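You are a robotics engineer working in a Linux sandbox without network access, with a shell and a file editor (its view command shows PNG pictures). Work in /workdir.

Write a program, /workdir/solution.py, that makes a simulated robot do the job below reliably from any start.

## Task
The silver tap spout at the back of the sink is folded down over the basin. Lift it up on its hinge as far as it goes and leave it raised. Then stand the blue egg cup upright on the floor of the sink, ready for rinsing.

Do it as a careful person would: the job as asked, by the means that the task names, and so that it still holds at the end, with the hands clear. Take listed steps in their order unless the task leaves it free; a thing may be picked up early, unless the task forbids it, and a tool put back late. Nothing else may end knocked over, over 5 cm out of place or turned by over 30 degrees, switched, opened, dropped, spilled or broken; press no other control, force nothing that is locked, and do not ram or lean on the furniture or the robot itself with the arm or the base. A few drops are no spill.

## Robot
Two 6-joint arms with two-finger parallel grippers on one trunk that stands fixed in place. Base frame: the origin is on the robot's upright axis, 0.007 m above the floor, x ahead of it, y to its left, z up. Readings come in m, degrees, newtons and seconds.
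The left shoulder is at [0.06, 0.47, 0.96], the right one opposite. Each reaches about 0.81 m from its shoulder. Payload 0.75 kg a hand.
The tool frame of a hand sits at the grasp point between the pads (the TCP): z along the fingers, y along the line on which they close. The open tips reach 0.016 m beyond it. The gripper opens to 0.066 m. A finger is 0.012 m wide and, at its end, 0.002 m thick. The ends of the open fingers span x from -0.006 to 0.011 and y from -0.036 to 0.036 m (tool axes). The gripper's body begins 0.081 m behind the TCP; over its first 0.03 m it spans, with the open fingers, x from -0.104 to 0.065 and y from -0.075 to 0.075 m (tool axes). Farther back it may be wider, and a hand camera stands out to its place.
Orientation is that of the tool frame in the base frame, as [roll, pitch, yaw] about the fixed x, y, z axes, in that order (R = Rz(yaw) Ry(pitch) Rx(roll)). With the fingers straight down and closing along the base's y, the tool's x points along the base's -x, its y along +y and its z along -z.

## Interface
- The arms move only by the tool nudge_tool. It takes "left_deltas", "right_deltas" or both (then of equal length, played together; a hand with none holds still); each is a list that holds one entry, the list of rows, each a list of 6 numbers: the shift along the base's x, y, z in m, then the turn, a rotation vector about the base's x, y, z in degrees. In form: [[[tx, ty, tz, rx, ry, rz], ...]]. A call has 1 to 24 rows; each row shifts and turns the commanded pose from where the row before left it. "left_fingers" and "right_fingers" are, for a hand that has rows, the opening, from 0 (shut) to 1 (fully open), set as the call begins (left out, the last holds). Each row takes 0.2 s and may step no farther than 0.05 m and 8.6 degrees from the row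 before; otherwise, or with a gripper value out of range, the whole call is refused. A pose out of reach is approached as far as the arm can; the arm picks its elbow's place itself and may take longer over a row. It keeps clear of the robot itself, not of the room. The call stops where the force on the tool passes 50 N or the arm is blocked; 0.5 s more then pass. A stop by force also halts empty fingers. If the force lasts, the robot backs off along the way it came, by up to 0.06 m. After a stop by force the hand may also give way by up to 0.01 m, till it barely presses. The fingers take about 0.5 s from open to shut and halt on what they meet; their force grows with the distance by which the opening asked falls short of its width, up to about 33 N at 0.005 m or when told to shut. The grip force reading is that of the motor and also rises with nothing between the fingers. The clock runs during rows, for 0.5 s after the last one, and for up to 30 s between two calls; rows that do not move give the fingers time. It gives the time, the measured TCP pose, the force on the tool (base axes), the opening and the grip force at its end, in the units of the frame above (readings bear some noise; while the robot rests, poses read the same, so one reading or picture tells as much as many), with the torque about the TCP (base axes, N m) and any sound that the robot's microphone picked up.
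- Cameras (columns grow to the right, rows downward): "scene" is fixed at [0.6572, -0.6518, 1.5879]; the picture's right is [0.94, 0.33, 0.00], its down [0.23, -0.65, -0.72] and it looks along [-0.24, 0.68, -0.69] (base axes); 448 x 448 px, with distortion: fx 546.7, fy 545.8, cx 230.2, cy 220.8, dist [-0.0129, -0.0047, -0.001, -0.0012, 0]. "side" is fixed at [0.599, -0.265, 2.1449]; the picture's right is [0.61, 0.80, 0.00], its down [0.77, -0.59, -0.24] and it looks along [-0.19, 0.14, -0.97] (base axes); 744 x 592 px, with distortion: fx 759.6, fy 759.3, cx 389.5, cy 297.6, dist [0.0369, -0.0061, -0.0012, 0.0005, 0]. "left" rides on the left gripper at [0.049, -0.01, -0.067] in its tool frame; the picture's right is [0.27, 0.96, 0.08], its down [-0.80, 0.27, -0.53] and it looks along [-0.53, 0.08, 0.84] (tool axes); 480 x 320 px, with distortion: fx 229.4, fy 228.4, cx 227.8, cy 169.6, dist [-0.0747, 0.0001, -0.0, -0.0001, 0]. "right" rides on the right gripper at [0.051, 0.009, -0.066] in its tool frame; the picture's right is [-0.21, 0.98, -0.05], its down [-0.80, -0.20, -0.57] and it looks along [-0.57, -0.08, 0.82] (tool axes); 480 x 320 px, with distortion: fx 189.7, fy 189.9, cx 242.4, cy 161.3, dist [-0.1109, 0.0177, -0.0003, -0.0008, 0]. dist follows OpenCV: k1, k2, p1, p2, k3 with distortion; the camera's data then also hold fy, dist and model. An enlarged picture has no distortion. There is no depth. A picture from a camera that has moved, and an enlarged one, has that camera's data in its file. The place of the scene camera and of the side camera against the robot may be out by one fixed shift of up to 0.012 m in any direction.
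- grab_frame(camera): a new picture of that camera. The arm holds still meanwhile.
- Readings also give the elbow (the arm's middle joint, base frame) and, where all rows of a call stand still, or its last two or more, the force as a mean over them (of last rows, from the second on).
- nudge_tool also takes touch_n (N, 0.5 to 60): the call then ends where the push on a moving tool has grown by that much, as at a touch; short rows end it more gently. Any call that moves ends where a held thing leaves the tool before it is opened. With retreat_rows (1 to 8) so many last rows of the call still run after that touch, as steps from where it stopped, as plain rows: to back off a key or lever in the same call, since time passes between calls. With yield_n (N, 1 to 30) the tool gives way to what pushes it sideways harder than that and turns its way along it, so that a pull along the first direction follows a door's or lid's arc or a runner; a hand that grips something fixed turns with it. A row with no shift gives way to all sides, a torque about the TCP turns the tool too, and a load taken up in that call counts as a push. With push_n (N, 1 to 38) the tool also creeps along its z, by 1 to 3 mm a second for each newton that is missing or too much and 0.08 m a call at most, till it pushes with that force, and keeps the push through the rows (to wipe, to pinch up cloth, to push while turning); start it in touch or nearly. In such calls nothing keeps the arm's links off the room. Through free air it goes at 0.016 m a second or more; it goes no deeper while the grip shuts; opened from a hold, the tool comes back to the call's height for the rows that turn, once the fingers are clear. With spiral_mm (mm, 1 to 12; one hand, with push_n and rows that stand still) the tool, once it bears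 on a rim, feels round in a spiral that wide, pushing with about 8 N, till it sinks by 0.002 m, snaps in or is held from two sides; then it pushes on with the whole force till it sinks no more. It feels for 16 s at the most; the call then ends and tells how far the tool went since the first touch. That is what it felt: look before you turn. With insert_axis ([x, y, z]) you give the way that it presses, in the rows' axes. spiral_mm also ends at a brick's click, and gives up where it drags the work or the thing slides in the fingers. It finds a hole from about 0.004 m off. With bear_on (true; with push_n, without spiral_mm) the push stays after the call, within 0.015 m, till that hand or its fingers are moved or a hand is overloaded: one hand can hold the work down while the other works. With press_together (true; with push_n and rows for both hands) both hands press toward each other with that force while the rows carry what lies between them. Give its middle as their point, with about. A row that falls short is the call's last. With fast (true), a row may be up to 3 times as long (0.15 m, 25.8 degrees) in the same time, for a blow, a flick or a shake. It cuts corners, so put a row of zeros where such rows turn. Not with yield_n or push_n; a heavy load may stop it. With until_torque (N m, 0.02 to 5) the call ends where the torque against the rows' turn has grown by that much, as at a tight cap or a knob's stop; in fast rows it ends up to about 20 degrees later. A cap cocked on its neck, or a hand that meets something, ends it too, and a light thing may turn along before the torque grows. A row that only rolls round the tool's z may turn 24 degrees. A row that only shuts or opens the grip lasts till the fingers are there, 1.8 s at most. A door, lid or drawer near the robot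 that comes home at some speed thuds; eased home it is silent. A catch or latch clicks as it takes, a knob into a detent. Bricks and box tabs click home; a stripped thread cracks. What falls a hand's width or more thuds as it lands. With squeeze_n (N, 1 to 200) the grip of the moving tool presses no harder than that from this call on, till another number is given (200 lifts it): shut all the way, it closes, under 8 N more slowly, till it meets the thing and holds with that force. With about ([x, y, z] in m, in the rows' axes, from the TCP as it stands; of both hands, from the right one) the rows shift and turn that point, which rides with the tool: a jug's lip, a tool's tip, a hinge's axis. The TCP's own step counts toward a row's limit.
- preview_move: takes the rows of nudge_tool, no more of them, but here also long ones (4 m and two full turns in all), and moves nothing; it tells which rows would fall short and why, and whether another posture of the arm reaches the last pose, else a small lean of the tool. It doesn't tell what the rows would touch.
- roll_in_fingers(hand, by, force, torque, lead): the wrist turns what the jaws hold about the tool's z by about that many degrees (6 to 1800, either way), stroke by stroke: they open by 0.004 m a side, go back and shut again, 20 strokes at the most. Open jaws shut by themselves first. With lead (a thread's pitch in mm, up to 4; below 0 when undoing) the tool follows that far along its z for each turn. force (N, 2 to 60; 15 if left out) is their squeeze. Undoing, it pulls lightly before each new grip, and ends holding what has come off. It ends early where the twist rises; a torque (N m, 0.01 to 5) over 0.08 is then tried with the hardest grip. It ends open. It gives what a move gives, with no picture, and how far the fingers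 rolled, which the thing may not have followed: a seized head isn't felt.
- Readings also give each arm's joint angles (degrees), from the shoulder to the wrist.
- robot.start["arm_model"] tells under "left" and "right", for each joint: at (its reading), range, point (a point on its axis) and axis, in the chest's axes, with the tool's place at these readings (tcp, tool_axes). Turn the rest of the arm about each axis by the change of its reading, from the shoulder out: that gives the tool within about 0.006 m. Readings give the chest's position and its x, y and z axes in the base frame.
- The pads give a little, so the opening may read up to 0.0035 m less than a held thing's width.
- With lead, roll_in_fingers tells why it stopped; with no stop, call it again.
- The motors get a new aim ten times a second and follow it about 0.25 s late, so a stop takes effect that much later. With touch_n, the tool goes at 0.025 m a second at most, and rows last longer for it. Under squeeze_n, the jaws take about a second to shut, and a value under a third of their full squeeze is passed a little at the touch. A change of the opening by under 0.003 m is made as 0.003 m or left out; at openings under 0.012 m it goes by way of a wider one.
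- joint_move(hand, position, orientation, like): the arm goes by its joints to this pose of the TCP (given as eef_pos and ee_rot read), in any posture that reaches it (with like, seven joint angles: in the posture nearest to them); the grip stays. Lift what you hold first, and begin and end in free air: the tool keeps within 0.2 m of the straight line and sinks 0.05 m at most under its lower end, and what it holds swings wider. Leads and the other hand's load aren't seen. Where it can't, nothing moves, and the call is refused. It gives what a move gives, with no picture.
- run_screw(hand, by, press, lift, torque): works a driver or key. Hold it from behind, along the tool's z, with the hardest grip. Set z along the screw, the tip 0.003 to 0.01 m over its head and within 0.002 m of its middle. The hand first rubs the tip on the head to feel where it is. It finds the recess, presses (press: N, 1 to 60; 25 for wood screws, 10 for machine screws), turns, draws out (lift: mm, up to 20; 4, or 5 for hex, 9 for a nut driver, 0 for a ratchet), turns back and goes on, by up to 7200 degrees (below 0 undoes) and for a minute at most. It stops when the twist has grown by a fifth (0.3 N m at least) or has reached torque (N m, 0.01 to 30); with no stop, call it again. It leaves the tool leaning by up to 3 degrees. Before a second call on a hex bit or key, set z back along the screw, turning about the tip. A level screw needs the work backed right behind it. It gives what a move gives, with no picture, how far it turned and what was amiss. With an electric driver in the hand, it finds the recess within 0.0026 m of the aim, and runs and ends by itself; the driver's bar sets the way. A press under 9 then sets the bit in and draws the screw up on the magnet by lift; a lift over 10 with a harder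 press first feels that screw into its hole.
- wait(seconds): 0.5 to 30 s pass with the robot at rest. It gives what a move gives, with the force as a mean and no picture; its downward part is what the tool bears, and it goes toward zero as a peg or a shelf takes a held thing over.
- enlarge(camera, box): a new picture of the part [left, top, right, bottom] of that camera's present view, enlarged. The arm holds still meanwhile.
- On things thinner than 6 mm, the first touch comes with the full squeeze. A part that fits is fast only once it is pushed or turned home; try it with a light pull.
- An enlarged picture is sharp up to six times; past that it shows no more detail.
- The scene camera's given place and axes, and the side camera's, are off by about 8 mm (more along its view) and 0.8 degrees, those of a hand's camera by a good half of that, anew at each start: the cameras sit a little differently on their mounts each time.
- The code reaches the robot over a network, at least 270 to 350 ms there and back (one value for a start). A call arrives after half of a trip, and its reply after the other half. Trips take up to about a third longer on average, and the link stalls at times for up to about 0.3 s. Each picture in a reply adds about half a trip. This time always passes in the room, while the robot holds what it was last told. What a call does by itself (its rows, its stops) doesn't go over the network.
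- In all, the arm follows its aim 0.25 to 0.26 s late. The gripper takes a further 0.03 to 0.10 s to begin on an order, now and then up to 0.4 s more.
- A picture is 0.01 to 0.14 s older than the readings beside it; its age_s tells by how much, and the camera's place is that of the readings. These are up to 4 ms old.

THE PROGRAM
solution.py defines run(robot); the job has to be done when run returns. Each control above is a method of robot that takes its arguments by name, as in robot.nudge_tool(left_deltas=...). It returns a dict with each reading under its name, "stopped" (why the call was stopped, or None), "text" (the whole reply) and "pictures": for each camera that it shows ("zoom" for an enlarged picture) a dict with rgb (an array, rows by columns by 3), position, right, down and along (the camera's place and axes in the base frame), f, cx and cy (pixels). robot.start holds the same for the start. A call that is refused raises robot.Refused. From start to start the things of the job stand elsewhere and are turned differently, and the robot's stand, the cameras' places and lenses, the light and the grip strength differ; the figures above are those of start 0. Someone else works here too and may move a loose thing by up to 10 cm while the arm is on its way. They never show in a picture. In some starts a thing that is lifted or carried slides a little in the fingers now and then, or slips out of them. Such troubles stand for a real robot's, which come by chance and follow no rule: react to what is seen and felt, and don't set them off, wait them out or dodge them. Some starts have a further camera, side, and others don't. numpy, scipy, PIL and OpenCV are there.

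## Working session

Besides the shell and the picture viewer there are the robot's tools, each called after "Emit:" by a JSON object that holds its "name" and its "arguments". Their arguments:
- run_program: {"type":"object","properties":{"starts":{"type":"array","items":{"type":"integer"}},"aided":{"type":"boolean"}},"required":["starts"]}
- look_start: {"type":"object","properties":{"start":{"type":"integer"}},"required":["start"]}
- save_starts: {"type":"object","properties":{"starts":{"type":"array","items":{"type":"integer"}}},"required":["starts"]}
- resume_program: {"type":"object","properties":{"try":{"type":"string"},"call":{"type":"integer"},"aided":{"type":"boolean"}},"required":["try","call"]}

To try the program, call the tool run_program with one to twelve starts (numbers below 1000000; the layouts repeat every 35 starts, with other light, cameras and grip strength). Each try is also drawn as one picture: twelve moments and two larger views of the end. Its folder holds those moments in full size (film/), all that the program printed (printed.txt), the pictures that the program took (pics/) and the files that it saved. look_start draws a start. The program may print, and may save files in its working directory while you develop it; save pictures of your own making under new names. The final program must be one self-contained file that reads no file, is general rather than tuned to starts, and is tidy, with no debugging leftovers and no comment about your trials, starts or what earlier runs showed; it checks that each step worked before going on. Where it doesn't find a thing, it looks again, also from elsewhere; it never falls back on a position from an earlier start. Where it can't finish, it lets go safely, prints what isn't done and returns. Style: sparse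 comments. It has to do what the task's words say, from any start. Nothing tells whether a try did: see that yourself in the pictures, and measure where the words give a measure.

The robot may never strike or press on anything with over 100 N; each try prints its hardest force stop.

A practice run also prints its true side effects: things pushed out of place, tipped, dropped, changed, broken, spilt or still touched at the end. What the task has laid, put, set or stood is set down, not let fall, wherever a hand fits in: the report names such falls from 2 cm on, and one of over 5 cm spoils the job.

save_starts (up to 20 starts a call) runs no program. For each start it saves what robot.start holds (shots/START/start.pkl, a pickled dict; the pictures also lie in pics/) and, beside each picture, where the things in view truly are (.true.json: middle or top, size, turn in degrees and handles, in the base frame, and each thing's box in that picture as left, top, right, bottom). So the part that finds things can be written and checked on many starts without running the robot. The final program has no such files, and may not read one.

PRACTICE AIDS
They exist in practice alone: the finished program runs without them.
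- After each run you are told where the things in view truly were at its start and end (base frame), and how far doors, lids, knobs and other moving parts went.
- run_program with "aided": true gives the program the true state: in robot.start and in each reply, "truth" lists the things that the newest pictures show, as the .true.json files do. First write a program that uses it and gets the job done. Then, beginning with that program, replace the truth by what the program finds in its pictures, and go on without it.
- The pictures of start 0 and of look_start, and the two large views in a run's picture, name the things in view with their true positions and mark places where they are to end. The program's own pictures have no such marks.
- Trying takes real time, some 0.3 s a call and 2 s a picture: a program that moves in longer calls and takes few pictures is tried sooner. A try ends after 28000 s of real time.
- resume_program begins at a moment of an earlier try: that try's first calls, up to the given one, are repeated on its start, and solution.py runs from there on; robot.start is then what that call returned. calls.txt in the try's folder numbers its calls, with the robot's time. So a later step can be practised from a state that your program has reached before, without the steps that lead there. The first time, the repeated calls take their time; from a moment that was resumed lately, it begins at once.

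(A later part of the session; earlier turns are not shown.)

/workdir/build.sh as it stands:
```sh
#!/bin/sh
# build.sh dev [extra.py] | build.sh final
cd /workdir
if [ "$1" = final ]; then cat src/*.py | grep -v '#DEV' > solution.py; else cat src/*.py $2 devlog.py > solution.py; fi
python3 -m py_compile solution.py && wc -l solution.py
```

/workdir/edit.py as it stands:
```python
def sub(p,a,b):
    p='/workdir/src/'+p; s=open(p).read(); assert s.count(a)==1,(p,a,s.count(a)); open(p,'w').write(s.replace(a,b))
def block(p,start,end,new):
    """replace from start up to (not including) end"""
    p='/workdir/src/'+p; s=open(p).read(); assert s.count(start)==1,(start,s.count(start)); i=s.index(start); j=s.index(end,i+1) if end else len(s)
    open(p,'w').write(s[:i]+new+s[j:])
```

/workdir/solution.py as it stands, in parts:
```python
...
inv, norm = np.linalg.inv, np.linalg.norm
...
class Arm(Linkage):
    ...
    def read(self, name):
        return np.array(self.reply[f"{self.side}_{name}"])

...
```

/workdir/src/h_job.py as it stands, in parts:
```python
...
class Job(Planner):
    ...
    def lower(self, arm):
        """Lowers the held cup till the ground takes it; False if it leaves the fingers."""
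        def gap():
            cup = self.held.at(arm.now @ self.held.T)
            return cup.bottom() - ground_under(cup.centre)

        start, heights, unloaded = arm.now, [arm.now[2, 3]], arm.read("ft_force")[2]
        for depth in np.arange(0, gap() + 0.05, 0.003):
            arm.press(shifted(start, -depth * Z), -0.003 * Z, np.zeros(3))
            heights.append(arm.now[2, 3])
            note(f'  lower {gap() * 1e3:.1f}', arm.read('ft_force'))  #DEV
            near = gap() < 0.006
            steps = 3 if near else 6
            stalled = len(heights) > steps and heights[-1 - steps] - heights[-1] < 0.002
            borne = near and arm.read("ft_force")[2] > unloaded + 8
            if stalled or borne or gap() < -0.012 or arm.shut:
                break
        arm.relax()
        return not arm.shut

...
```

Emit:
{"name": "run_program", "arguments": {"starts": [55,56,58,59,60,61,62,63,64,65,66,67]}}

```text
start 55: the program ran to its end; ended at 148 s after 83 calls; force stops 0; side effects: none; picture: runs/026_start55/film.png
truly, at the start (base frame, m): tap spout middle [0.631, -0.118, 0.901], turned to 52.0 degrees (shut 0.0, open 52.0); egg cup middle [0.315, 0.129, 0.909], turned 72.0 degrees; sink top [0.506, -0.096, 0.761], turned -86.0 degrees; right igniter button middle [0.39, 0.289, 0.874], slid to -0.0 (shut 0.0, open 0.003); right hob knob middle [0.369, 0.323, 0.874], turned to 0.0 degrees (shut 0.0, open 150.0); sink plug middle [0.517, -0.1, 0.77], turned -111.0 degrees; hand shower middle [0.658, 0.049, 0.929], turned -86.0 degrees; plug chain middle [0.591, -0.141, 0.785]; cutlery drawer middle [0.453, -0.112, 0.68], slid to 0.0 (shut 0.0, open 0.31)
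truly, at the end (base frame, m): tap spout middle [0.666, -0.116, 0.975], turned to 0.0 degrees (shut 0.0, open 52.0); egg cup middle [0.525, -0.012, 0.793], turned 48.0 degrees; sink top [0.506, -0.096, 0.761], turned -86.0 degrees; left hob knob middle [0.356, 0.497, 0.874], turned to 0.0 degrees (shut 0.0, open 150.0); left igniter button middle [0.371, 0.534, 0.874], slid to -0.0 (shut 0.0, open 0.003); right hob knob middle [0.369, 0.323, 0.874], turned to 0.0 degrees (shut 0.0, open 150.0); wire clip middle [0.458, 0.48, 0.871], turned -86.0 degrees; right igniter button middle [0.39, 0.289, 0.874], slid to -0.0 (shut 0.0, open 0.003); pan support middle [0.513, 0.422, 0.899], turned -86.0 degrees
truly, parts that move: tap spout turns from 0 (shut) to 52 (open) degrees: 52 at the start, -0 to 52 on the way, 0 at the end; right igniter button slides from 0 (shut) to 3 (open) mm: -0 at the start, -0 to -0 on the way, -0 at the end; right hob knob turns from 0 (shut) to 150 (open) degrees: 0 at the start, 0 to 0 on the way, 0 at the end; cutlery drawer slides from 0 (shut) to 310 (open) mm: 0 at the start, 0 to 0 on the way, 0 at the end; left hob knob turns from 0 (shut) to 150 (open) degrees: 0 at the start, 0 to 0 on the way, 0 at the end; left igniter button slides from 0 (shut) to 3 (open) mm: -0 at the start, -0 to -0 on the way, -0 at the end; tap knob turns from 0 (shut) to 90 (open) degrees: -0 at the start, -0 to -0 on the way, -0 at the end; shower valve knob turns from 0 (shut) to 90 (open) degrees: 0 at the start, 0 to 0 on the way, 0 at the end
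Done: the spout is raised and the egg cup stands in the sink.

start 56: the program ran to its end; ended at 140 s after 88 calls; force stops 0; side effects: none; picture: runs/026_start56/film.png
truly, at the start (base frame, m): tap spout middle [0.717, -0.18, 0.894], turned to 52.0 degrees (shut 0.0, open 52.0); egg cup middle [0.474, 0.073, 0.899], turned 75.0 degrees; sink top [0.592, -0.158, 0.754], turned -86.0 degrees; right igniter button middle [0.477, 0.227, 0.867], slid to -0.0 (shut 0.0, open 0.003); right hob knob middle [0.456, 0.261, 0.867], turned to 0.0 degrees (shut 0.0, open 150.0)
truly, at the end (base frame, m): tap spout middle [0.752, -0.178, 0.968], turned to 0.0 degrees (shut 0.0, open 52.0); egg cup middle [0.593, -0.096, 0.783], turned 83.0 degrees; sink top [0.592, -0.158, 0.754], turned -86.0 degrees; left hob knob middle [0.443, 0.436, 0.867], turned to 0.0 degrees (shut 0.0, open 150.0); left igniter button middle [0.458, 0.473, 0.867], slid to -0.0 (shut 0.0, open 0.003); right hob knob middle [0.456, 0.261, 0.867], turned to 0.0 degrees (shut 0.0, open 150.0)
truly, parts that move: tap spout turns from 0 (shut) to 52 (open) degrees: 52 at the start, -0 to 52 on the way, 0 at the end; right igniter button slides from 0 (shut) to 3 (open) mm: -0 at the start, -0 to -0 on the way, -0 at the end; right hob knob turns from 0 (shut) to 150 (open) degrees: 0 at the start, 0 to 0 on the way, 0 at the end; left hob knob turns from 0 (shut) to 150 (open) degrees: 0 at the start, 0 to 0 on the way, 0 at the end; left igniter button slides from 0 (shut) to 3 (open) mm: -0 at the start, -0 to -0 on the way, -0 at the end; cutlery drawer slides from 0 (shut) to 310 (open) mm: 0 at the start, 0 to 0 on the way, 0 at the end; tap knob turns from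 0 (shut) to 90 (open) degrees: -0 at the start, -0 to -0 on the way, -0 at the end; shower valve knob turns from 0 (shut) to 90 (open) degrees: 0 at the start, 0 to 0 on the way, 0 at the end
Done: the spout is raised and the egg cup stands in the sink.

start 58: the program ran to its end; ended at 141 s after 85 calls; force stops 0; side effects: none; picture: runs/026_start58/film.png
truly, at the start (base frame, m): tap spout middle [0.677, -0.192, 0.898], turned to 52.0 degrees (shut 0.0, open 52.0); egg cup middle [0.427, 0.082, 0.906], turned 165.0 degrees; sink top [0.556, -0.152, 0.758], turned -94.0 degrees; right igniter button middle [0.499, 0.247, 0.871], slid to -0.0 (shut 0.0, open 0.003); right hob knob middle [0.484, 0.283, 0.871], turned to 0.0 degrees (shut 0.0, open 150.0); sink plug middle [0.567, -0.157, 0.766], turned -119.0 degrees; plug chain middle [0.635, -0.208, 0.782]
truly, at the end (base frame, m): tap spout middle [0.712, -0.195, 0.972], turned to 0.0 degrees (shut 0.0, open 52.0); egg cup middle [0.588, -0.094, 0.79], turned 123.0 degrees; sink top [0.556, -0.152, 0.758], turned -94.0 degrees; left hob knob middle [0.497, 0.458, 0.871], turned to 0.0 degrees (shut 0.0, open 150.0); left igniter button middle [0.517, 0.492, 0.871], slid to -0.0 (shut 0.0, open 0.003); right hob knob middle [0.484, 0.283, 0.871], turned to 0.0 degrees (shut 0.0, open 150.0)
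truly, parts that move: tap spout turns from 0 (shut) to 52 (open) degrees: 52 at the start, -0 to 52 on the way, 0 at the end; right igniter button slides from 0 (shut) to 3 (open) mm: -0 at the start, -0 to -0 on the way, -0 at the end; right hob knob turns from 0 (shut) to 150 (open) degrees: 0 at the start, 0 to 0 on the way, 0 at the end; left hob knob turns from 0 (shut) to 150 (open) degrees: 0 at the start, 0 to 0 on the way, 0 at the end; left igniter button slides from 0 (shut) to 3 (open) mm: -0 at the start, -0 to -0 on the way, -0 at the end; cutlery drawer slides from 0 (shut) to 310 (open) mm: 0 at the start, 0 to 0 on the way, 0 at the end; tap knob turns from 0 (shut) to 90 (open) degrees: -0 at the start, -0 to -0 on the way, -0 at the end; shower valve knob turns from 0 (shut) to 90 (open) degrees: 0 at the start, 0 to 0 on the way, 0 at the end
Done: the spout is raised and the egg cup stands in the sink.

start 59: the program ran to its end; ended at 146 s after 88 calls; force stops 0; side effects: none; picture: runs/026_start59/film.png
truly, at the start (base frame, m): tap spout middle [0.617, -0.094, 0.886], turned to 52.0 degrees (shut 0.0, open 52.0); egg cup middle [0.315, 0.139, 0.892], turned -152.0 degrees; sink top [0.492, -0.072, 0.746], turned -86.0 degrees; right igniter button middle [0.377, 0.314, 0.859], slid to -0.0 (shut 0.0, open 0.003); right hob knob middle [0.356, 0.348, 0.859], turned to 0.0 degrees (shut 0.0, open 150.0); sink plug middle [0.503, -0.076, 0.755], turned -111.0 degrees; hand shower middle [0.644, 0.073, 0.914], turned -86.0 degrees; plug chain middle [0.573, -0.123, 0.77]; cutlery drawer middle [0.439, -0.087, 0.665], slid to 0.0 (shut 0.0, open 0.31); tap knob middle [0.713, -0.158, 0.889], turned to -0.0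 degrees (shut 0.0, open 90.0)
truly, at the end (base frame, m): tap spout middle [0.652, -0.092, 0.961], turned to 0.0 degrees (shut 0.0, open 52.0); egg cup middle [0.513, -0.004, 0.776], turned 170.0 degrees; sink top [0.492, -0.072, 0.746], turned -86.0 degrees; left hob knob middle [0.343, 0.522, 0.859], turned to 0.0 degrees (shut 0.0, open 150.0); left igniter button middle [0.359, 0.559, 0.859], slid to -0.0 (shut 0.0, open 0.003); right hob knob middle [0.356, 0.348, 0.859], turned to 0.0 degrees (shut 0.0, open 150.0); right igniter button middle [0.377, 0.314, 0.859], slid to -0.0 (shut 0.0, open 0.003); wire clip middle [0.446, 0.505, 0.856], turned -86.0 degrees; pan support middle [0.5, 0.446, 0.884], turned -86.0 degrees
truly, parts that move: tap spout turns from 0 (shut) to 52 (open) degrees: 52 at the start, -0 to 52 on the way, 0 at the end; right igniter button slides from 0 (shut) to 3 (open) mm: -0 at the start, -0 to -0 on the way, -0 at the end; right hob knob turns from 0 (shut) to 150 (open) degrees: 0 at the start, 0 to 0 on the way, 0 at the end; cutlery drawer slides from 0 (shut) to 310 (open) mm: 0 at the start, 0 to 0 on the way, 0 at the end; tap knob turns from 0 (shut) to 90 (open) degrees: -0 at the start, -0 to -0 on the way, -0 at the end; left hob knob turns from 0 (shut) to 150 (open) degrees: 0 at the start, 0 to 0 on the way, 0 at the end; left igniter button slides from 0 (shut) to 3 (open) mm: -0 at the start, -0 to -0 on the way, -0 at the end; shower valve knob turns from 0 (shut) to 90 (open) degrees: 0 at the start, 0 to 0 on the way, 0 at the end
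Done: the spout is raised and the egg cup stands in the sink.

start 60: the program ran to its end; ended at 137 s after 84 calls; force stops 0; side effects: none; picture: runs/026_start60/film.png
truly, at the start (base frame, m): tap spout middle [0.662, -0.203, 0.898], turned to 52.0 degrees (shut 0.0, open 52.0); egg cup middle [0.395, 0.057, 0.906], turned -126.0 degrees; sink top [0.537, -0.183, 0.758], turned -84.0 degrees; right igniter button middle [0.412, 0.199, 0.871], slid to -0.0 (shut 0.0, open 0.003); right hob knob middle [0.39, 0.233, 0.871], turned to 0.0 degrees (shut 0.0, open 150.0); hand shower middle [0.686, -0.035, 0.926], turned -84.0 degrees; pan support middle [0.532, 0.335, 0.896], turned -84.0 degrees; sink plug middle [0.548, -0.187, 0.767], turned -109.0 degrees; left hob knob middle [0.373, 0.407, 0.871], turned to 0.0 degrees (shut 0.0, open 150.0)
truly, at the end (base frame, m): tap spout middle [0.697, -0.199, 0.972], turned to 0.0 degrees (shut 0.0, open 52.0); egg cup middle [0.533, -0.124, 0.79], turned -105.0 degrees; sink top [0.537, -0.183, 0.758], turned -84.0 degrees; left hob knob middle [0.373, 0.407, 0.871], turned to 0.0 degrees (shut 0.0, open 150.0); left igniter button middle [0.388, 0.444, 0.871], slid to -0.0 (shut 0.0, open 0.003); wire clip middle [0.476, 0.392, 0.868], turned -84.0 degrees; right hob knob middle [0.39, 0.233, 0.871], turned to 0.0 degrees (shut 0.0, open 150.0); pan support middle [0.532, 0.335, 0.896], turned -84.0 degrees; right igniter button middle [0.412, 0.199, 0.871], slid to -0.0 (shut 0.0, open 0.003)
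truly, parts that move: tap spout turns from 0 (shut) to 52 (open) degrees: 52 at the start, -0 to 52 on the way, 0 at the end; right igniter button slides from 0 (shut) to 3 (open) mm: -0 at the start, -0 to -0 on the way, -0 at the end; right hob knob turns from 0 (shut) to 150 (open) degrees: 0 at the start, 0 to 0 on the way, 0 at the end; left hob knob turns from 0 (shut) to 150 (open) degrees: 0 at the start, 0 to 0 on the way, 0 at the end; left igniter button slides from 0 (shut) to 3 (open) mm: -0 at the start, -0 to -0 on the way, -0 at the end; cutlery drawer slides from 0 (shut) to 310 (open) mm: 0 at the start, 0 to 0 on the way, 0 at the end; shower valve knob turns from 0 (shut) to 90 (open) degrees: 0 at the start, 0 to 0 on the way, 0 at the end; tap knob turns from 0 (shut) to 90 (open) degrees: -0 at the start, -0 to -0 on the way, -0 at the end
Done: the spout is raised and the egg cup stands in the sink.

start 61: the program ran to its end; ended at 133 s after 86 calls; force stops 0; side effects: none; picture: runs/026_start61/film.png
truly, at the start (base frame, m): tap spout middle [0.593, -0.448, 0.896], turned to 52.0 degrees (shut 0.0, open 52.0); egg cup middle [0.307, -0.183, 0.901], turned -4.0 degrees; sink top [0.474, -0.403, 0.756], turned -97.0 degrees; left igniter button middle [0.462, 0.242, 0.869], slid to -0.0 (shut 0.0, open 0.003); left hob knob middle [0.44, 0.209, 0.869], turned to 0.0 degrees (shut 0.0, open 150.0); draining board middle [0.615, 0.483, 0.877], turned -96.0 degrees
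truly, at the end (base frame, m): tap spout middle [0.628, -0.452, 0.97], turned to -0.0 degrees (shut 0.0, open 52.0); egg cup middle [0.485, -0.342, 0.785], turned 30.0 degrees; sink top [0.474, -0.403, 0.756], turned -97.0 degrees; left igniter button middle [0.462, 0.242, 0.869], slid to -0.0 (shut 0.0, open 0.003); left hob knob middle [0.44, 0.209, 0.869], turned to 0.0 degrees (shut 0.0, open 150.0)
truly, parts that move: tap spout turns from 0 (shut) to 52 (open) degrees: 52 at the start, -0 to 52 on the way, -0 at the end; left igniter button slides from 0 (shut) to 3 (open) mm: -0 at the start, -0 to -0 on the way, -0 at the end; left hob knob turns from 0 (shut) to 150 (open) degrees: 0 at the start, 0 to 0 on the way, 0 at the end; cutlery drawer slides from 0 (shut) to 310 (open) mm: 0 at the start, 0 to 0 on the way, 0 at the end; right igniter button slides from 0 (shut) to 3 (open) mm: -0 at the start, -0 to -0 on the way, -0 at the end; right hob knob turns from 0 (shut) to 150 (open) degrees: 0 at the start, 0 to 0 on the way, 0 at the end; shower valve knob turns from 0 (shut) to 90 (open) degrees: 0 at the start, 0 to 0 on the way, 0 at the end; tap knob turns from 0 (shut) to 90 (open) degrees: -0 at the start, -0 to -0 on the way, -0 at the end
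Done: the spout is raised and the egg cup stands in the sink.

start 62: the program ran to its end; ended at 139 s after 85 calls; force stops 0; side effects: none; picture: runs/026_start62/film.png
truly, at the start (base frame, m): tap spout middle [0.696, -0.197, 0.9], turned to 52.0 degrees (shut 0.0, open 52.0); egg cup middle [0.383, 0.025, 0.907], turned 66.0 degrees; sink top [0.57, -0.175, 0.76], turned -86.0 degrees; right igniter button middle [0.454, 0.21, 0.872], slid to -0.0 (shut 0.0, open 0.003); right hob knob middle [0.433, 0.244, 0.873], turned to 0.0 degrees (shut 0.0, open 150.0); sink plug middle [0.582, -0.179, 0.768], turned -111.0 degrees; plug chain middle [0.652, -0.226, 0.784]
truly, at the end (base frame, m): tap spout middle [0.731, -0.194, 0.974], turned to 0.0 degrees (shut 0.0, open 52.0); egg cup middle [0.589, -0.111, 0.791], turned 63.0 degrees; sink top [0.57, -0.175, 0.76], turned -86.0 degrees; left hob knob middle [0.42, 0.419, 0.873], turned to 0.0 degrees (shut 0.0, open 150.0); left igniter button middle [0.435, 0.456, 0.872], slid to -0.0 (shut 0.0, open 0.003); right hob knob middle [0.433, 0.244, 0.873], turned to 0.0 degrees (shut 0.0, open 150.0); wire clip middle [0.522, 0.402, 0.869], turned -86.0 degrees
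truly, parts that move: tap spout turns from 0 (shut) to 52 (open) degrees: 52 at the start, -0 to 52 on the way, 0 at the end; right igniter button slides from 0 (shut) to 3 (open) mm: -0 at the start, -0 to -0 on the way, -0 at the end; right hob knob turns from 0 (shut) to 150 (open) degrees: 0 at the start, 0 to 0 on the way, 0 at the end; left hob knob turns from 0 (shut) to 150 (open) degrees: 0 at the start, 0 to 0 on the way, 0 at the end; left igniter button slides from 0 (shut) to 3 (open) mm: -0 at the start, -0 to -0 on the way, -0 at the end; cutlery drawer slides from 0 (shut) to 310 (open) mm: 0 at the start, 0 to 0 on the way, 0 at the end; shower valve knob turns from 0 (shut) to 90 (open) degrees: 0 at the start, 0 to 0 on the way, 0 at the end; tap knob turns from 0 (shut) to 90 (open) degrees: -0 at the start, -0 to -0 on the way, -0 at the end
Done: the spout is raised and the egg cup stands in the sink.

start 63: the program ran to its end; ended at 136 s after 84 calls; force stops 0; side effects: none; picture: runs/026_start63/film.png
truly, at the start (base frame, m): tap spout middle [0.672, -0.231, 0.898], turned to 52.0 degrees (shut 0.0, open 52.0); egg cup middle [0.478, 0.063, 0.904], turned 53.0 degrees; sink top [0.551, -0.19, 0.758], turned -95.0 degrees; right igniter button middle [0.498, 0.209, 0.87], slid to -0.0 (shut 0.0, open 0.003); right hob knob middle [0.483, 0.246, 0.871], turned to 0.0 degrees (shut 0.0, open 150.0)
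truly, at the end (base frame, m): tap spout middle [0.707, -0.234, 0.972], turned to 0.0 degrees (shut 0.0, open 52.0); egg cup middle [0.542, -0.126, 0.788], turned 67.0 degrees; sink top [0.551, -0.19, 0.758], turned -95.0 degrees; left hob knob middle [0.497, 0.42, 0.871], turned to 0.0 degrees (shut 0.0, open 150.0); right hob knob middle [0.483, 0.246, 0.871], turned to 0.0 degrees (shut 0.0, open 150.0)
truly, parts that move: tap spout turns from 0 (shut) to 52 (open) degrees: 52 at the start, -0 to 52 on the way, 0 at the end; right igniter button slides from 0 (shut) to 3 (open) mm: -0 at the start, -0 to -0 on the way, -0 at the end; right hob knob turns from 0 (shut) to 150 (open) degrees: 0 at the start, 0 to 0 on the way, 0 at the end; left hob knob turns from 0 (shut) to 150 (open) degrees: 0 at the start, 0 to 0 on the way, 0 at the end; cutlery drawer slides from 0 (shut) to 310 (open) mm: 0 at the start, 0 to 0 on the way, 0 at the end; tap knob turns from 0 (shut) to 90 (open) degrees: -0 at the start, -0 to -0 on the way, -0 at the end; shower valve knob turns from 0 (shut) to 90 (open) degrees: 0 at the start, 0 to 0 on the way, 0 at the end; upper sink cupboard door turns from 0 (shut) to 100 (open) degrees: 0 at the start, 0 to 0 on the way, 0 at the end
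Done: the spout is raised and the egg cup stands in the sink.

start 64: the program ran to its end; ended at 138 s after 82 calls; force stops 0; side effects: none; picture: runs/026_start64/film.png
truly, at the start (base frame, m): tap spout middle [0.616, -0.156, 0.9], turned to 52.0 degrees (shut 0.0, open 52.0); egg cup middle [0.304, 0.091, 0.909], turned -20.0 degrees; sink top [0.491, -0.136, 0.76], turned -85.0 degrees; right igniter button middle [0.369, 0.248, 0.873], slid to -0.0 (shut 0.0, open 0.003); right hob knob middle [0.348, 0.281, 0.873], turned to 0.0 degrees (shut 0.0, open 150.0); hand shower middle [0.641, 0.012, 0.927], turned -85.0 degrees; sink plug middle [0.502, -0.14, 0.768], turned -110.0 degrees; plug chain middle [0.573, -0.186, 0.784]; pan support middle [0.49, 0.382, 0.898], turned -85.0 degrees; cutlery drawer middle [0.438, -0.152, 0.679], slid to 0.0 (shut 0.0, open 0.31)
truly, at the end (base frame, m): tap spout middle [0.651, -0.153, 0.974], turned to 0.0 degrees (shut 0.0, open 52.0); egg cup middle [0.487, -0.076, 0.793], turned -17.0 degrees; sink top [0.491, -0.136, 0.76], turned -85.0 degrees; left hob knob middle [0.331, 0.455, 0.873], turned to 0.0 degrees (shut 0.0, open 150.0); left igniter button middle [0.346, 0.492, 0.873], slid to -0.0 (shut 0.0, open 0.003); right hob knob middle [0.348, 0.281, 0.873], turned to 0.0 degrees (shut 0.0, open 150.0); pan support middle [0.49, 0.382, 0.898], turned -85.0 degrees; right igniter button middle [0.369, 0.248, 0.873], slid to -0.0 (shut 0.0, open 0.003)
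truly, parts that move: tap spout turns from 0 (shut) to 52 (open) degrees: 52 at the start, -0 to 52 on the way, 0 at the end; right igniter button slides from 0 (shut) to 3 (open) mm: -0 at the start, -0 to -0 on the way, -0 at the end; right hob knob turns from 0 (shut) to 150 (open) degrees: 0 at the start, 0 to 0 on the way, 0 at the end; cutlery drawer slides from 0 (shut) to 310 (open) mm: 0 at the start, 0 to 0 on the way, 0 at the end; left hob knob turns from 0 (shut) to 150 (open) degrees: 0 at the start, 0 to 0 on the way, 0 at the end; left igniter button slides from 0 (shut) to 3 (open) mm: -0 at the start, -0 to -0 on the way, -0 at the end; shower valve knob turns from 0 (shut) to 90 (open) degrees: 0 at the start, 0 to 0 on the way, 0 at the end; tap knob turns from 0 (shut) to 90 (open) degrees: -0 at the start, -0 to -0 on the way, -0 at the end
Done: the spout is raised and the egg cup stands in the sink.

start 65: the program ran to its end; ended at 131 s after 82 calls; force stops 0; side effects: none; picture: runs/026_start65/film.png
truly, at the start (base frame, m): tap spout middle [0.651, -0.217, 0.897], turned to 52.0 degrees (shut 0.0, open 52.0); egg cup middle [0.335, 0.002, 0.904], turned 116.0 degrees; sink top [0.526, -0.198, 0.757], turned -84.0 degrees; left igniter button middle [0.377, 0.43, 0.87], slid to -0.0 (shut 0.0, open 0.003); left hob knob middle [0.362, 0.392, 0.87], turned to 0.0 degrees (shut 0.0, open 150.0); wire clip middle [0.465, 0.378, 0.866], turned -84.0 degrees; pan support middle [0.521, 0.32, 0.895], turned -84.0 degrees; draining board middle [0.475, 0.697, 0.878], turned -84.0 degrees; right hob knob middle [0.379, 0.218, 0.87], turned to 0.0 degrees (shut 0.0, open 150.0); right igniter button middle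 [0.401, 0.185, 0.87], slid to -0.0 (shut 0.0, open 0.003); sink plug middle [0.537, -0.202, 0.765], turned -109.0 degrees; plug chain middle [0.613, -0.242, 0.78]; hand shower middle [0.675, -0.049, 0.924], turned -84.0 degrees; tap knob middle [0.749, -0.278, 0.899], turned to -0.0 degrees (shut 0.0, open 90.0); cutlery drawer middle [0.473, -0.215, 0.676], slid to 0.0 (shut 0.0, open 0.31); flat grater middle [0.546, -0.337, 0.669], turned -84.0 degrees
truly, at the end (base frame, m): tap spout middle [0.686, -0.213, 0.971], turned to 0.0 degrees (shut 0.0, open 52.0); egg cup middle [0.523, -0.135, 0.788], turned 140.0 degrees; sink top [0.526, -0.198, 0.757], turned -84.0 degrees; left hob knob middle [0.362, 0.392, 0.87], turned to 0.0 degrees (shut 0.0, open 150.0); left igniter button middle [0.377, 0.43, 0.87], slid to -0.0 (shut 0.0, open 0.003); wire clip middle [0.465, 0.378, 0.866], turned -84.0 degrees; right hob knob middle [0.379, 0.218, 0.87], turned to 0.0 degrees (shut 0.0, open 150.0); pan support middle [0.521, 0.32, 0.895], turned -84.0 degrees; draining board middle [0.475, 0.697, 0.878], turned -84.0 degrees; right igniter button middle [0.401, 0.185, 0.87], slid to -0.0 (shut 0.0, open 0.003)
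truly, parts that move: tap spout turns from 0 (shut) to 52 (open) degrees: 52 at the start, -0 to 52 on the way, 0 at the end; left igniter button slides from 0 (shut) to 3 (open) mm: -0 at the start, -0 to -0 on the way, -0 at the end; left hob knob turns from 0 (shut) to 150 (open) degrees: 0 at the start, 0 to 0 on the way, 0 at the end; right hob knob turns from 0 (shut) to 150 (open) degrees: 0 at the start, 0 to 0 on the way, 0 at the end; right igniter button slides from 0 (shut) to 3 (open) mm: -0 at the start, -0 to -0 on the way, -0 at the end; tap knob turns from 0 (shut) to 90 (open) degrees: -0 at the start, -0 to -0 on the way, -0 at the end; cutlery drawer slides from 0 (shut) to 310 (open) mm: 0 at the start, 0 to 0 on the way, 0 at the end; shower valve knob turns from 0 (shut) to 90 (open) degrees: 0 at the start, 0 to 0 on the way, 0 at the end
Done: the spout is raised and the egg cup stands in the sink.

start 66: the program ran to its end; ended at 132 s after 83 calls; force stops 0; side effects: none; picture: runs/026_start66/film.png
truly, at the start (base frame, m): tap spout middle [0.648, -0.109, 0.894], turned to 52.0 degrees (shut 0.0, open 52.0); egg cup middle [0.373, 0.139, 0.902], turned -167.0 degrees; sink top [0.522, -0.092, 0.754], turned -83.0 degrees; right igniter button middle [0.391, 0.288, 0.866], slid to -0.0 (shut 0.0, open 0.003); right hob knob middle [0.368, 0.321, 0.867], turned to 0.0 degrees (shut 0.0, open 150.0); hand shower middle [0.668, 0.059, 0.921], turned -83.0 degrees; sink plug middle [0.533, -0.096, 0.762], turned -108.0 degrees; plug chain middle [0.609, -0.135, 0.777]; cutlery drawer middle [0.47, -0.11, 0.672], slid to 0.0 (shut 0.0, open 0.31)
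truly, at the end (base frame, m): tap spout middle [0.683, -0.105, 0.968], turned to 0.0 degrees (shut 0.0, open 52.0); egg cup middle [0.517, -0.03, 0.787], turned -156.0 degrees; sink top [0.522, -0.092, 0.754], turned -83.0 degrees; left hob knob middle [0.348, 0.495, 0.867], turned to 0.0 degrees (shut 0.0, open 150.0); left igniter button middle [0.362, 0.532, 0.866], slid to -0.0 (shut 0.0, open 0.003); right hob knob middle [0.368, 0.321, 0.867], turned to 0.0 degrees (shut 0.0, open 150.0); wire clip middle [0.451, 0.482, 0.863], turned -83.0 degrees; right igniter button middle [0.391, 0.288, 0.866], slid to -0.0 (shut 0.0, open 0.003); pan support middle [0.508, 0.426, 0.892], turned -83.0 degrees
truly, parts that move: tap spout turns from 0 (shut) to 52 (open) degrees: 52 at the start, -0 to 52 on the way, 0 at the end; right igniter button slides from 0 (shut) to 3 (open) mm: -0 at the start, -0 to -0 on the way, -0 at the end; right hob knob turns from 0 (shut) to 150 (open) degrees: 0 at the start, 0 to 0 on the way, 0 at the end; cutlery drawer slides from 0 (shut) to 310 (open) mm: 0 at the start, 0 to 0 on the way, 0 at the end; left hob knob turns from 0 (shut) to 150 (open) degrees: 0 at the start, 0 to 0 on the way, 0 at the end; left igniter button slides from 0 (shut) to 3 (open) mm: -0 at the start, -0 to -0 on the way, -0 at the end; tap knob turns from 0 (shut) to 90 (open) degrees: -0 at the start, -0 to -0 on the way, -0 at the end; shower valve knob turns from 0 (shut) to 90 (open) degrees: 0 at the start, 0 to 0 on the way, 0 at the end
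Done: the spout is raised and the egg cup stands in the sink.

start 67: the program ran to its end; ended at 141 s after 84 calls; force stops 0; side effects: none; picture: runs/026_start67/film.png
truly, at the start (base frame, m): tap spout middle [0.672, -0.216, 0.9], turned to 52.0 degrees (shut 0.0, open 52.0); egg cup middle [0.419, 0.027, 0.909], turned -127.0 degrees; sink top [0.546, -0.198, 0.76], turned -84.0 degrees; right igniter button middle [0.421, 0.185, 0.873], slid to -0.0 (shut 0.0, open 0.003); right hob knob middle [0.399, 0.218, 0.874], turned to 0.0 degrees (shut 0.0, open 150.0); pan support middle [0.54, 0.321, 0.899], turned -84.0 degrees; left hob knob middle [0.381, 0.392, 0.874], turned to 0.0 degrees (shut 0.0, open 150.0); hand shower middle [0.695, -0.048, 0.928], turned -84.0 degrees
truly, at the end (base frame, m): tap spout middle [0.707, -0.213, 0.975], turned to 0.0 degrees (shut 0.0, open 52.0); egg cup middle [0.565, -0.135, 0.793], turned -153.0 degrees; sink top [0.546, -0.198, 0.76], turned -84.0 degrees; left hob knob middle [0.381, 0.392, 0.874], turned to 0.0 degrees (shut 0.0, open 150.0); left igniter button middle [0.396, 0.429, 0.873], slid to -0.0 (shut 0.0, open 0.003); right hob knob middle [0.399, 0.218, 0.874], turned to 0.0 degrees (shut 0.0, open 150.0); draining board middle [0.479, 0.695, 0.882], turned -84.0 degrees; pan support middle [0.54, 0.321, 0.899], turned -84.0 degrees; right igniter button middle [0.421, 0.185, 0.873], slid to -0.0 (shut 0.0, open 0.003)
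truly, parts that move: tap spout turns from 0 (shut) to 52 (open) degrees: 52 at the start, -0 to 52 on the way, 0 at the end; right igniter button slides from 0 (shut) to 3 (open) mm: -0 at the start, -0 to -0 on the way, -0 at the end; right hob knob turns from 0 (shut) to 150 (open) degrees: 0 at the start, 0 to 0 on the way, 0 at the end; left hob knob turns from 0 (shut) to 150 (open) degrees: 0 at the start, 0 to 0 on the way, 0 at the end; left igniter button slides from 0 (shut) to 3 (open) mm: -0 at the start, -0 to -0 on the way, -0 at the end; cutlery drawer slides from 0 (shut) to 310 (open) mm: 0 at the start, 0 to 0 on the way, 0 at the end; shower valve knob turns from 0 (shut) to 90 (open) degrees: 0 at the start, 0 to 0 on the way, 0 at the end; tap knob turns from 0 (shut) to 90 (open) degrees: -0 at the start, -0 to -0 on the way, -0 at the end
Done: the spout is raised and the egg cup stands in the sink.
```

```bash
cd /workdir; cp -r src src_v33; python3 sum.py 026 | cut -c1-200; for d in runs/026_*; do tail -1 $d/notes.txt | cut -c1-70; done
```

```text
55 | ok | seen -1,53,53 | arc 18 f3 end 48 | grasp 1.22 | near 0.89 | held 45°94 42°96 42°94 | low 1.5
56 | ok | seen -2,51,51 | arc 20 f4 end 48 | grasp 1.24 | near 0.87 | held 47°95 46°94 46°94 | low 1.1
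58 | ok | seen -3,51,51 | arc 19 f3 end 47 | grasp 1.21 | near 0.86 | held 41°95 40°97 40°97 | low 2.0
59 | ok | seen -1,51,52 | arc 19 f3 end 48 | grasp 1.21 | near 0.84 | held 40°96 40°94 41°94 | low 0.7
60 | ok | seen -2,51,51 | arc 18 f3 end 48 | grasp 1.24 | near 0.88 | held 36°97 35°96 36°96 | low 0.3
61 | ok | seen 4,53,53 | arc 20 f3 end 48 | grasp 1.11 | near 0.84 | held 19°96 18°95 18°95 | low -12.2
62 | ok | seen -1,51,51 | arc 19 f2 end 48 | grasp 1.2 | near 0.82 | held 31°94 30°96 29°96 | low 1.9
63 | ok | seen 0,52,52 | arc 18 f5 end 48 | grasp 1.25 | near 0.9 | held 46°93 45°97 45°97 | low 1.2 | leftx1
64 | ok | seen -4,51,51 | arc 19 f3 end 48 | grasp 1.21 | near 0.88 | held 37°95 37°97 37°97 | low 3.4
65 | ok | seen 2,52,52 | arc 18 f2 end 47 | grasp 1.17 | near 0.86 | held 27°96 25°96 26°95 | low 2.1
66 | ok | seen -3,52,52 | arc 19 f3 end 48 | grasp 1.26 | near 0.88 | held 42°93 45°95 44°94 | low 2.4
67 | ok | seen -2,51,51 | arc 19 f3 end 48 | grasp 1.22 | near 0.89 | held 36°98 36°98 34°96 | low 4.2
[83] cup afar 0.92 [0.0264 0.0828 0.0327] [-0.  0.  1.] 0.050425153292
[88] cup afar 0.89 [0.0069 0.0609 0.0294] [-0.  0.  1.] 0.047155581017
[85] cup afar 0.87 [0.027  0.0584 0.0332] [-0.   -0.01  1.  ] 0.050470
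[88] cup afar 0.85 [0.0273 0.0663 0.0298] [-0.    0.01  1.  ] 0.051627
[84] cup afar 0.68 [0.001  0.0616 0.0324] [-0. -0.  1.] 0.047806341282
[86] cup afar 0.88 [0.0046 0.0607 0.0301] [0.01 0.   1.  ] 0.052039690
[85] cup afar 0.78 [0.0248 0.0623 0.0317] [-0.  0.  1.] 0.050363599121
[84] cup afar 0.93 [-0.0143  0.0644  0.0298] [-0.01  0.    1.  ] 0.047
[82] cup afar 0.83 [0.0015 0.0609 0.0328] [0.01 0.01 1.  ] 0.050937856
[78] spout seen 52.0 2
[83] cup afar 0.8 [0.0015 0.0652 0.0339] [ 0. -0.  1.] 0.0482779790704
[84] cup afar 0.77 [0.0242 0.0609 0.0308] [0.01 0.01 1.  ] 0.052808044
```

```bash
cd /workdir && sed -n '/\] grasp/,$p' runs/026_start61/notes.txt | grep 'held\|lower\|near' | cut -c1-120 | sed 's/array//g'; grep -h 'held' runs/026_*/notes.txt | awk 'NR%3==1{printf "%s ",$3}'
```

```text
[52] cup near (0.85, ([-0.1924,  0.1994,  0.147 ]), ([-0.  , -0.02,  1.  ]), ([-0.5, -1.5,  0.9]))
[54] cup near (0.88, ([-0.1925,  0.1993,  0.1476]), ([-0.  , -0.01,  1.  ]), ([-0. , -0.1,  0.6]))
[56] cup near (0.92, ([-0.1924,  0.1989,  0.1484]), ([-0.  , -0.02,  1.  ]), ([ 0.1, -0.4,  0.8]))
[60] held 0.0437 0.96 [ 4.1 -0.3  8.3] 19 0.01
[62] held 0.0433 0.95 [ 4.1 -0.2  8.4] 18 0.01
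[64] held 0.0433 0.95 [ 3.8 -0.3  8.6] 18 0.01
[65]   lower 6.7 [-3.3 -1.2  5. ]
[66]   lower 4.3 [-2.1 -0.8  5.6]
[67]   lower 2.3 [-2.9 -1.2  6.6]
[68]   lower 2.0 [-2.7 -1.6 10.7]
[69]   lower 1.3 [-7.2 -1.2 11.6]
[70]   lower -1.3 [-8.6 -3.4 11.6]
[71]   lower -5.3 [-11.3  -1.6   9.4]
[72]   lower -8.2 [-9.  -1.7 10. ]
[73]   lower -9.0 [-1.7 -0.3 12.1]
[74]   lower -12.2 [-2.2  0.  11.7]
[79] cup near (0.84, ([0.003, 0.062, 0.032]), ([-0.  , -0.01,  1.  ]), ([-0.7, -0.8, 13.7]))
0.042 0.0388 0.0423 0.0442 0.0409 0.0437 0.0425 {'stopped': 0.0403 0.0429 0.0407 0.0409 0.0447 
```

```bash
cd /workdir && python3 - <<'E'
from edit import *
sub('h_job.py','> unloaded + 8','> unloaded + 5')
import glob,re,numpy as np
for f in sorted(glob.glob('runs/0[012]*/notes.txt')):
    k=None
    for l in open(f):
        if '] grasp' in l:k=0
        elif '] held' in l:k=None
        elif 'cup near' in l and k is not None:
            m=re.findall(r'\[([^\[\]]*)\]',l)
            try:d=np.array(m[-1].replace(',',' ').split(),float)
            except Exception: d=np.zeros(3)
            if 'None' in l or (len(d)==3 and np.linalg.norm(d)>14):print(f[5:-10],k,'None' if 'None' in l else d.round().astype(int).tolist(),end='; ')
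            k+=1
E
echo; ./build.sh final; python3 -m pyflakes solution.py 2>&1 | head; awk 'length>120{print FILENAME": "FNR": "length}' solution.py; grep -n 'note(\|DEV\|truth' solution.py; python3 - <<'E'
import re,ast
s=open('/workdir/solution.py').read();t=ast.parse(s)
names={n.name for n in ast.walk(t) if isinstance(n,(ast.FunctionDef,ast.ClassDef))}|{n.id for n in ast.walk(t) if isinstance(n,ast.Name) and isinstance(n.ctx,ast.Store)}|{n.attr for n in ast.walk(t) if isinstance(n,ast.Attribute) and isinstance(n.ctx,ast.Store)}
print('unused',[n for n in names if len(re.findall(r'\b'+n+r'\b',s))<2])
E
```

```text
009_start10 0 [48, 12, -2]; 010_start24 0 [25, 19, -2]; 013_start12 0 [-43, 2, 4]; 013_start21 0 [-49, 4, 3]; 018_start10 0 [33, 12, -1]; 019_start51 0 [38, 9, -1]; 019_start53 0 [29, -12, 1]; 019_start57 0 [27, -18, 1]; 024_start1001 0 [-49, 4, 2]; 
1258 solution.py
python3.13: No module named pyflakes
unused ['run']
```

```bash
cd /workdir && ls && wc -l solution.py && python -c "import ast;ast.parse(open('solution.py').read())" && grep -n "open(\|truth\|DEV\|note(" solution.py | head
```

```text
__pycache__
an1.pkl
an1.py
an2.py
an3.py
an4.py
an5.py
an6.py
arc2.py
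arcn.sh
arcs.py
arcsum.sh
brief.sh
build.sh
bundle.pkl
bundle.py
cams.pkl
collect.py
core.py
cupshape.py
dev.py
devlog.py
edit.py
errs.py
exp1.py
exp2.py
exp3.py
exp4.py
exp5.py
exp6.py
exp7.py
explore_common.py
fallen.py
far.py
fingers.pkl
fingers.py
fingers2.pkl
fingers2.py
geo.py
lags.npy
lags.py
lags2.py
lib0.py
off.py
pics
pics.py
poses.npy
posture.pkl
posture.py
replay.py
runs
seq.py
shots
solution.py
src
src_v1
src_v2
src_v3
src_v33
start0
stiff.py
stiff2.py
sum.py
t.py
t10.py
tq.py
tracks
trk.py
v
wide.pkl
wide.py
1258 solution.py
```

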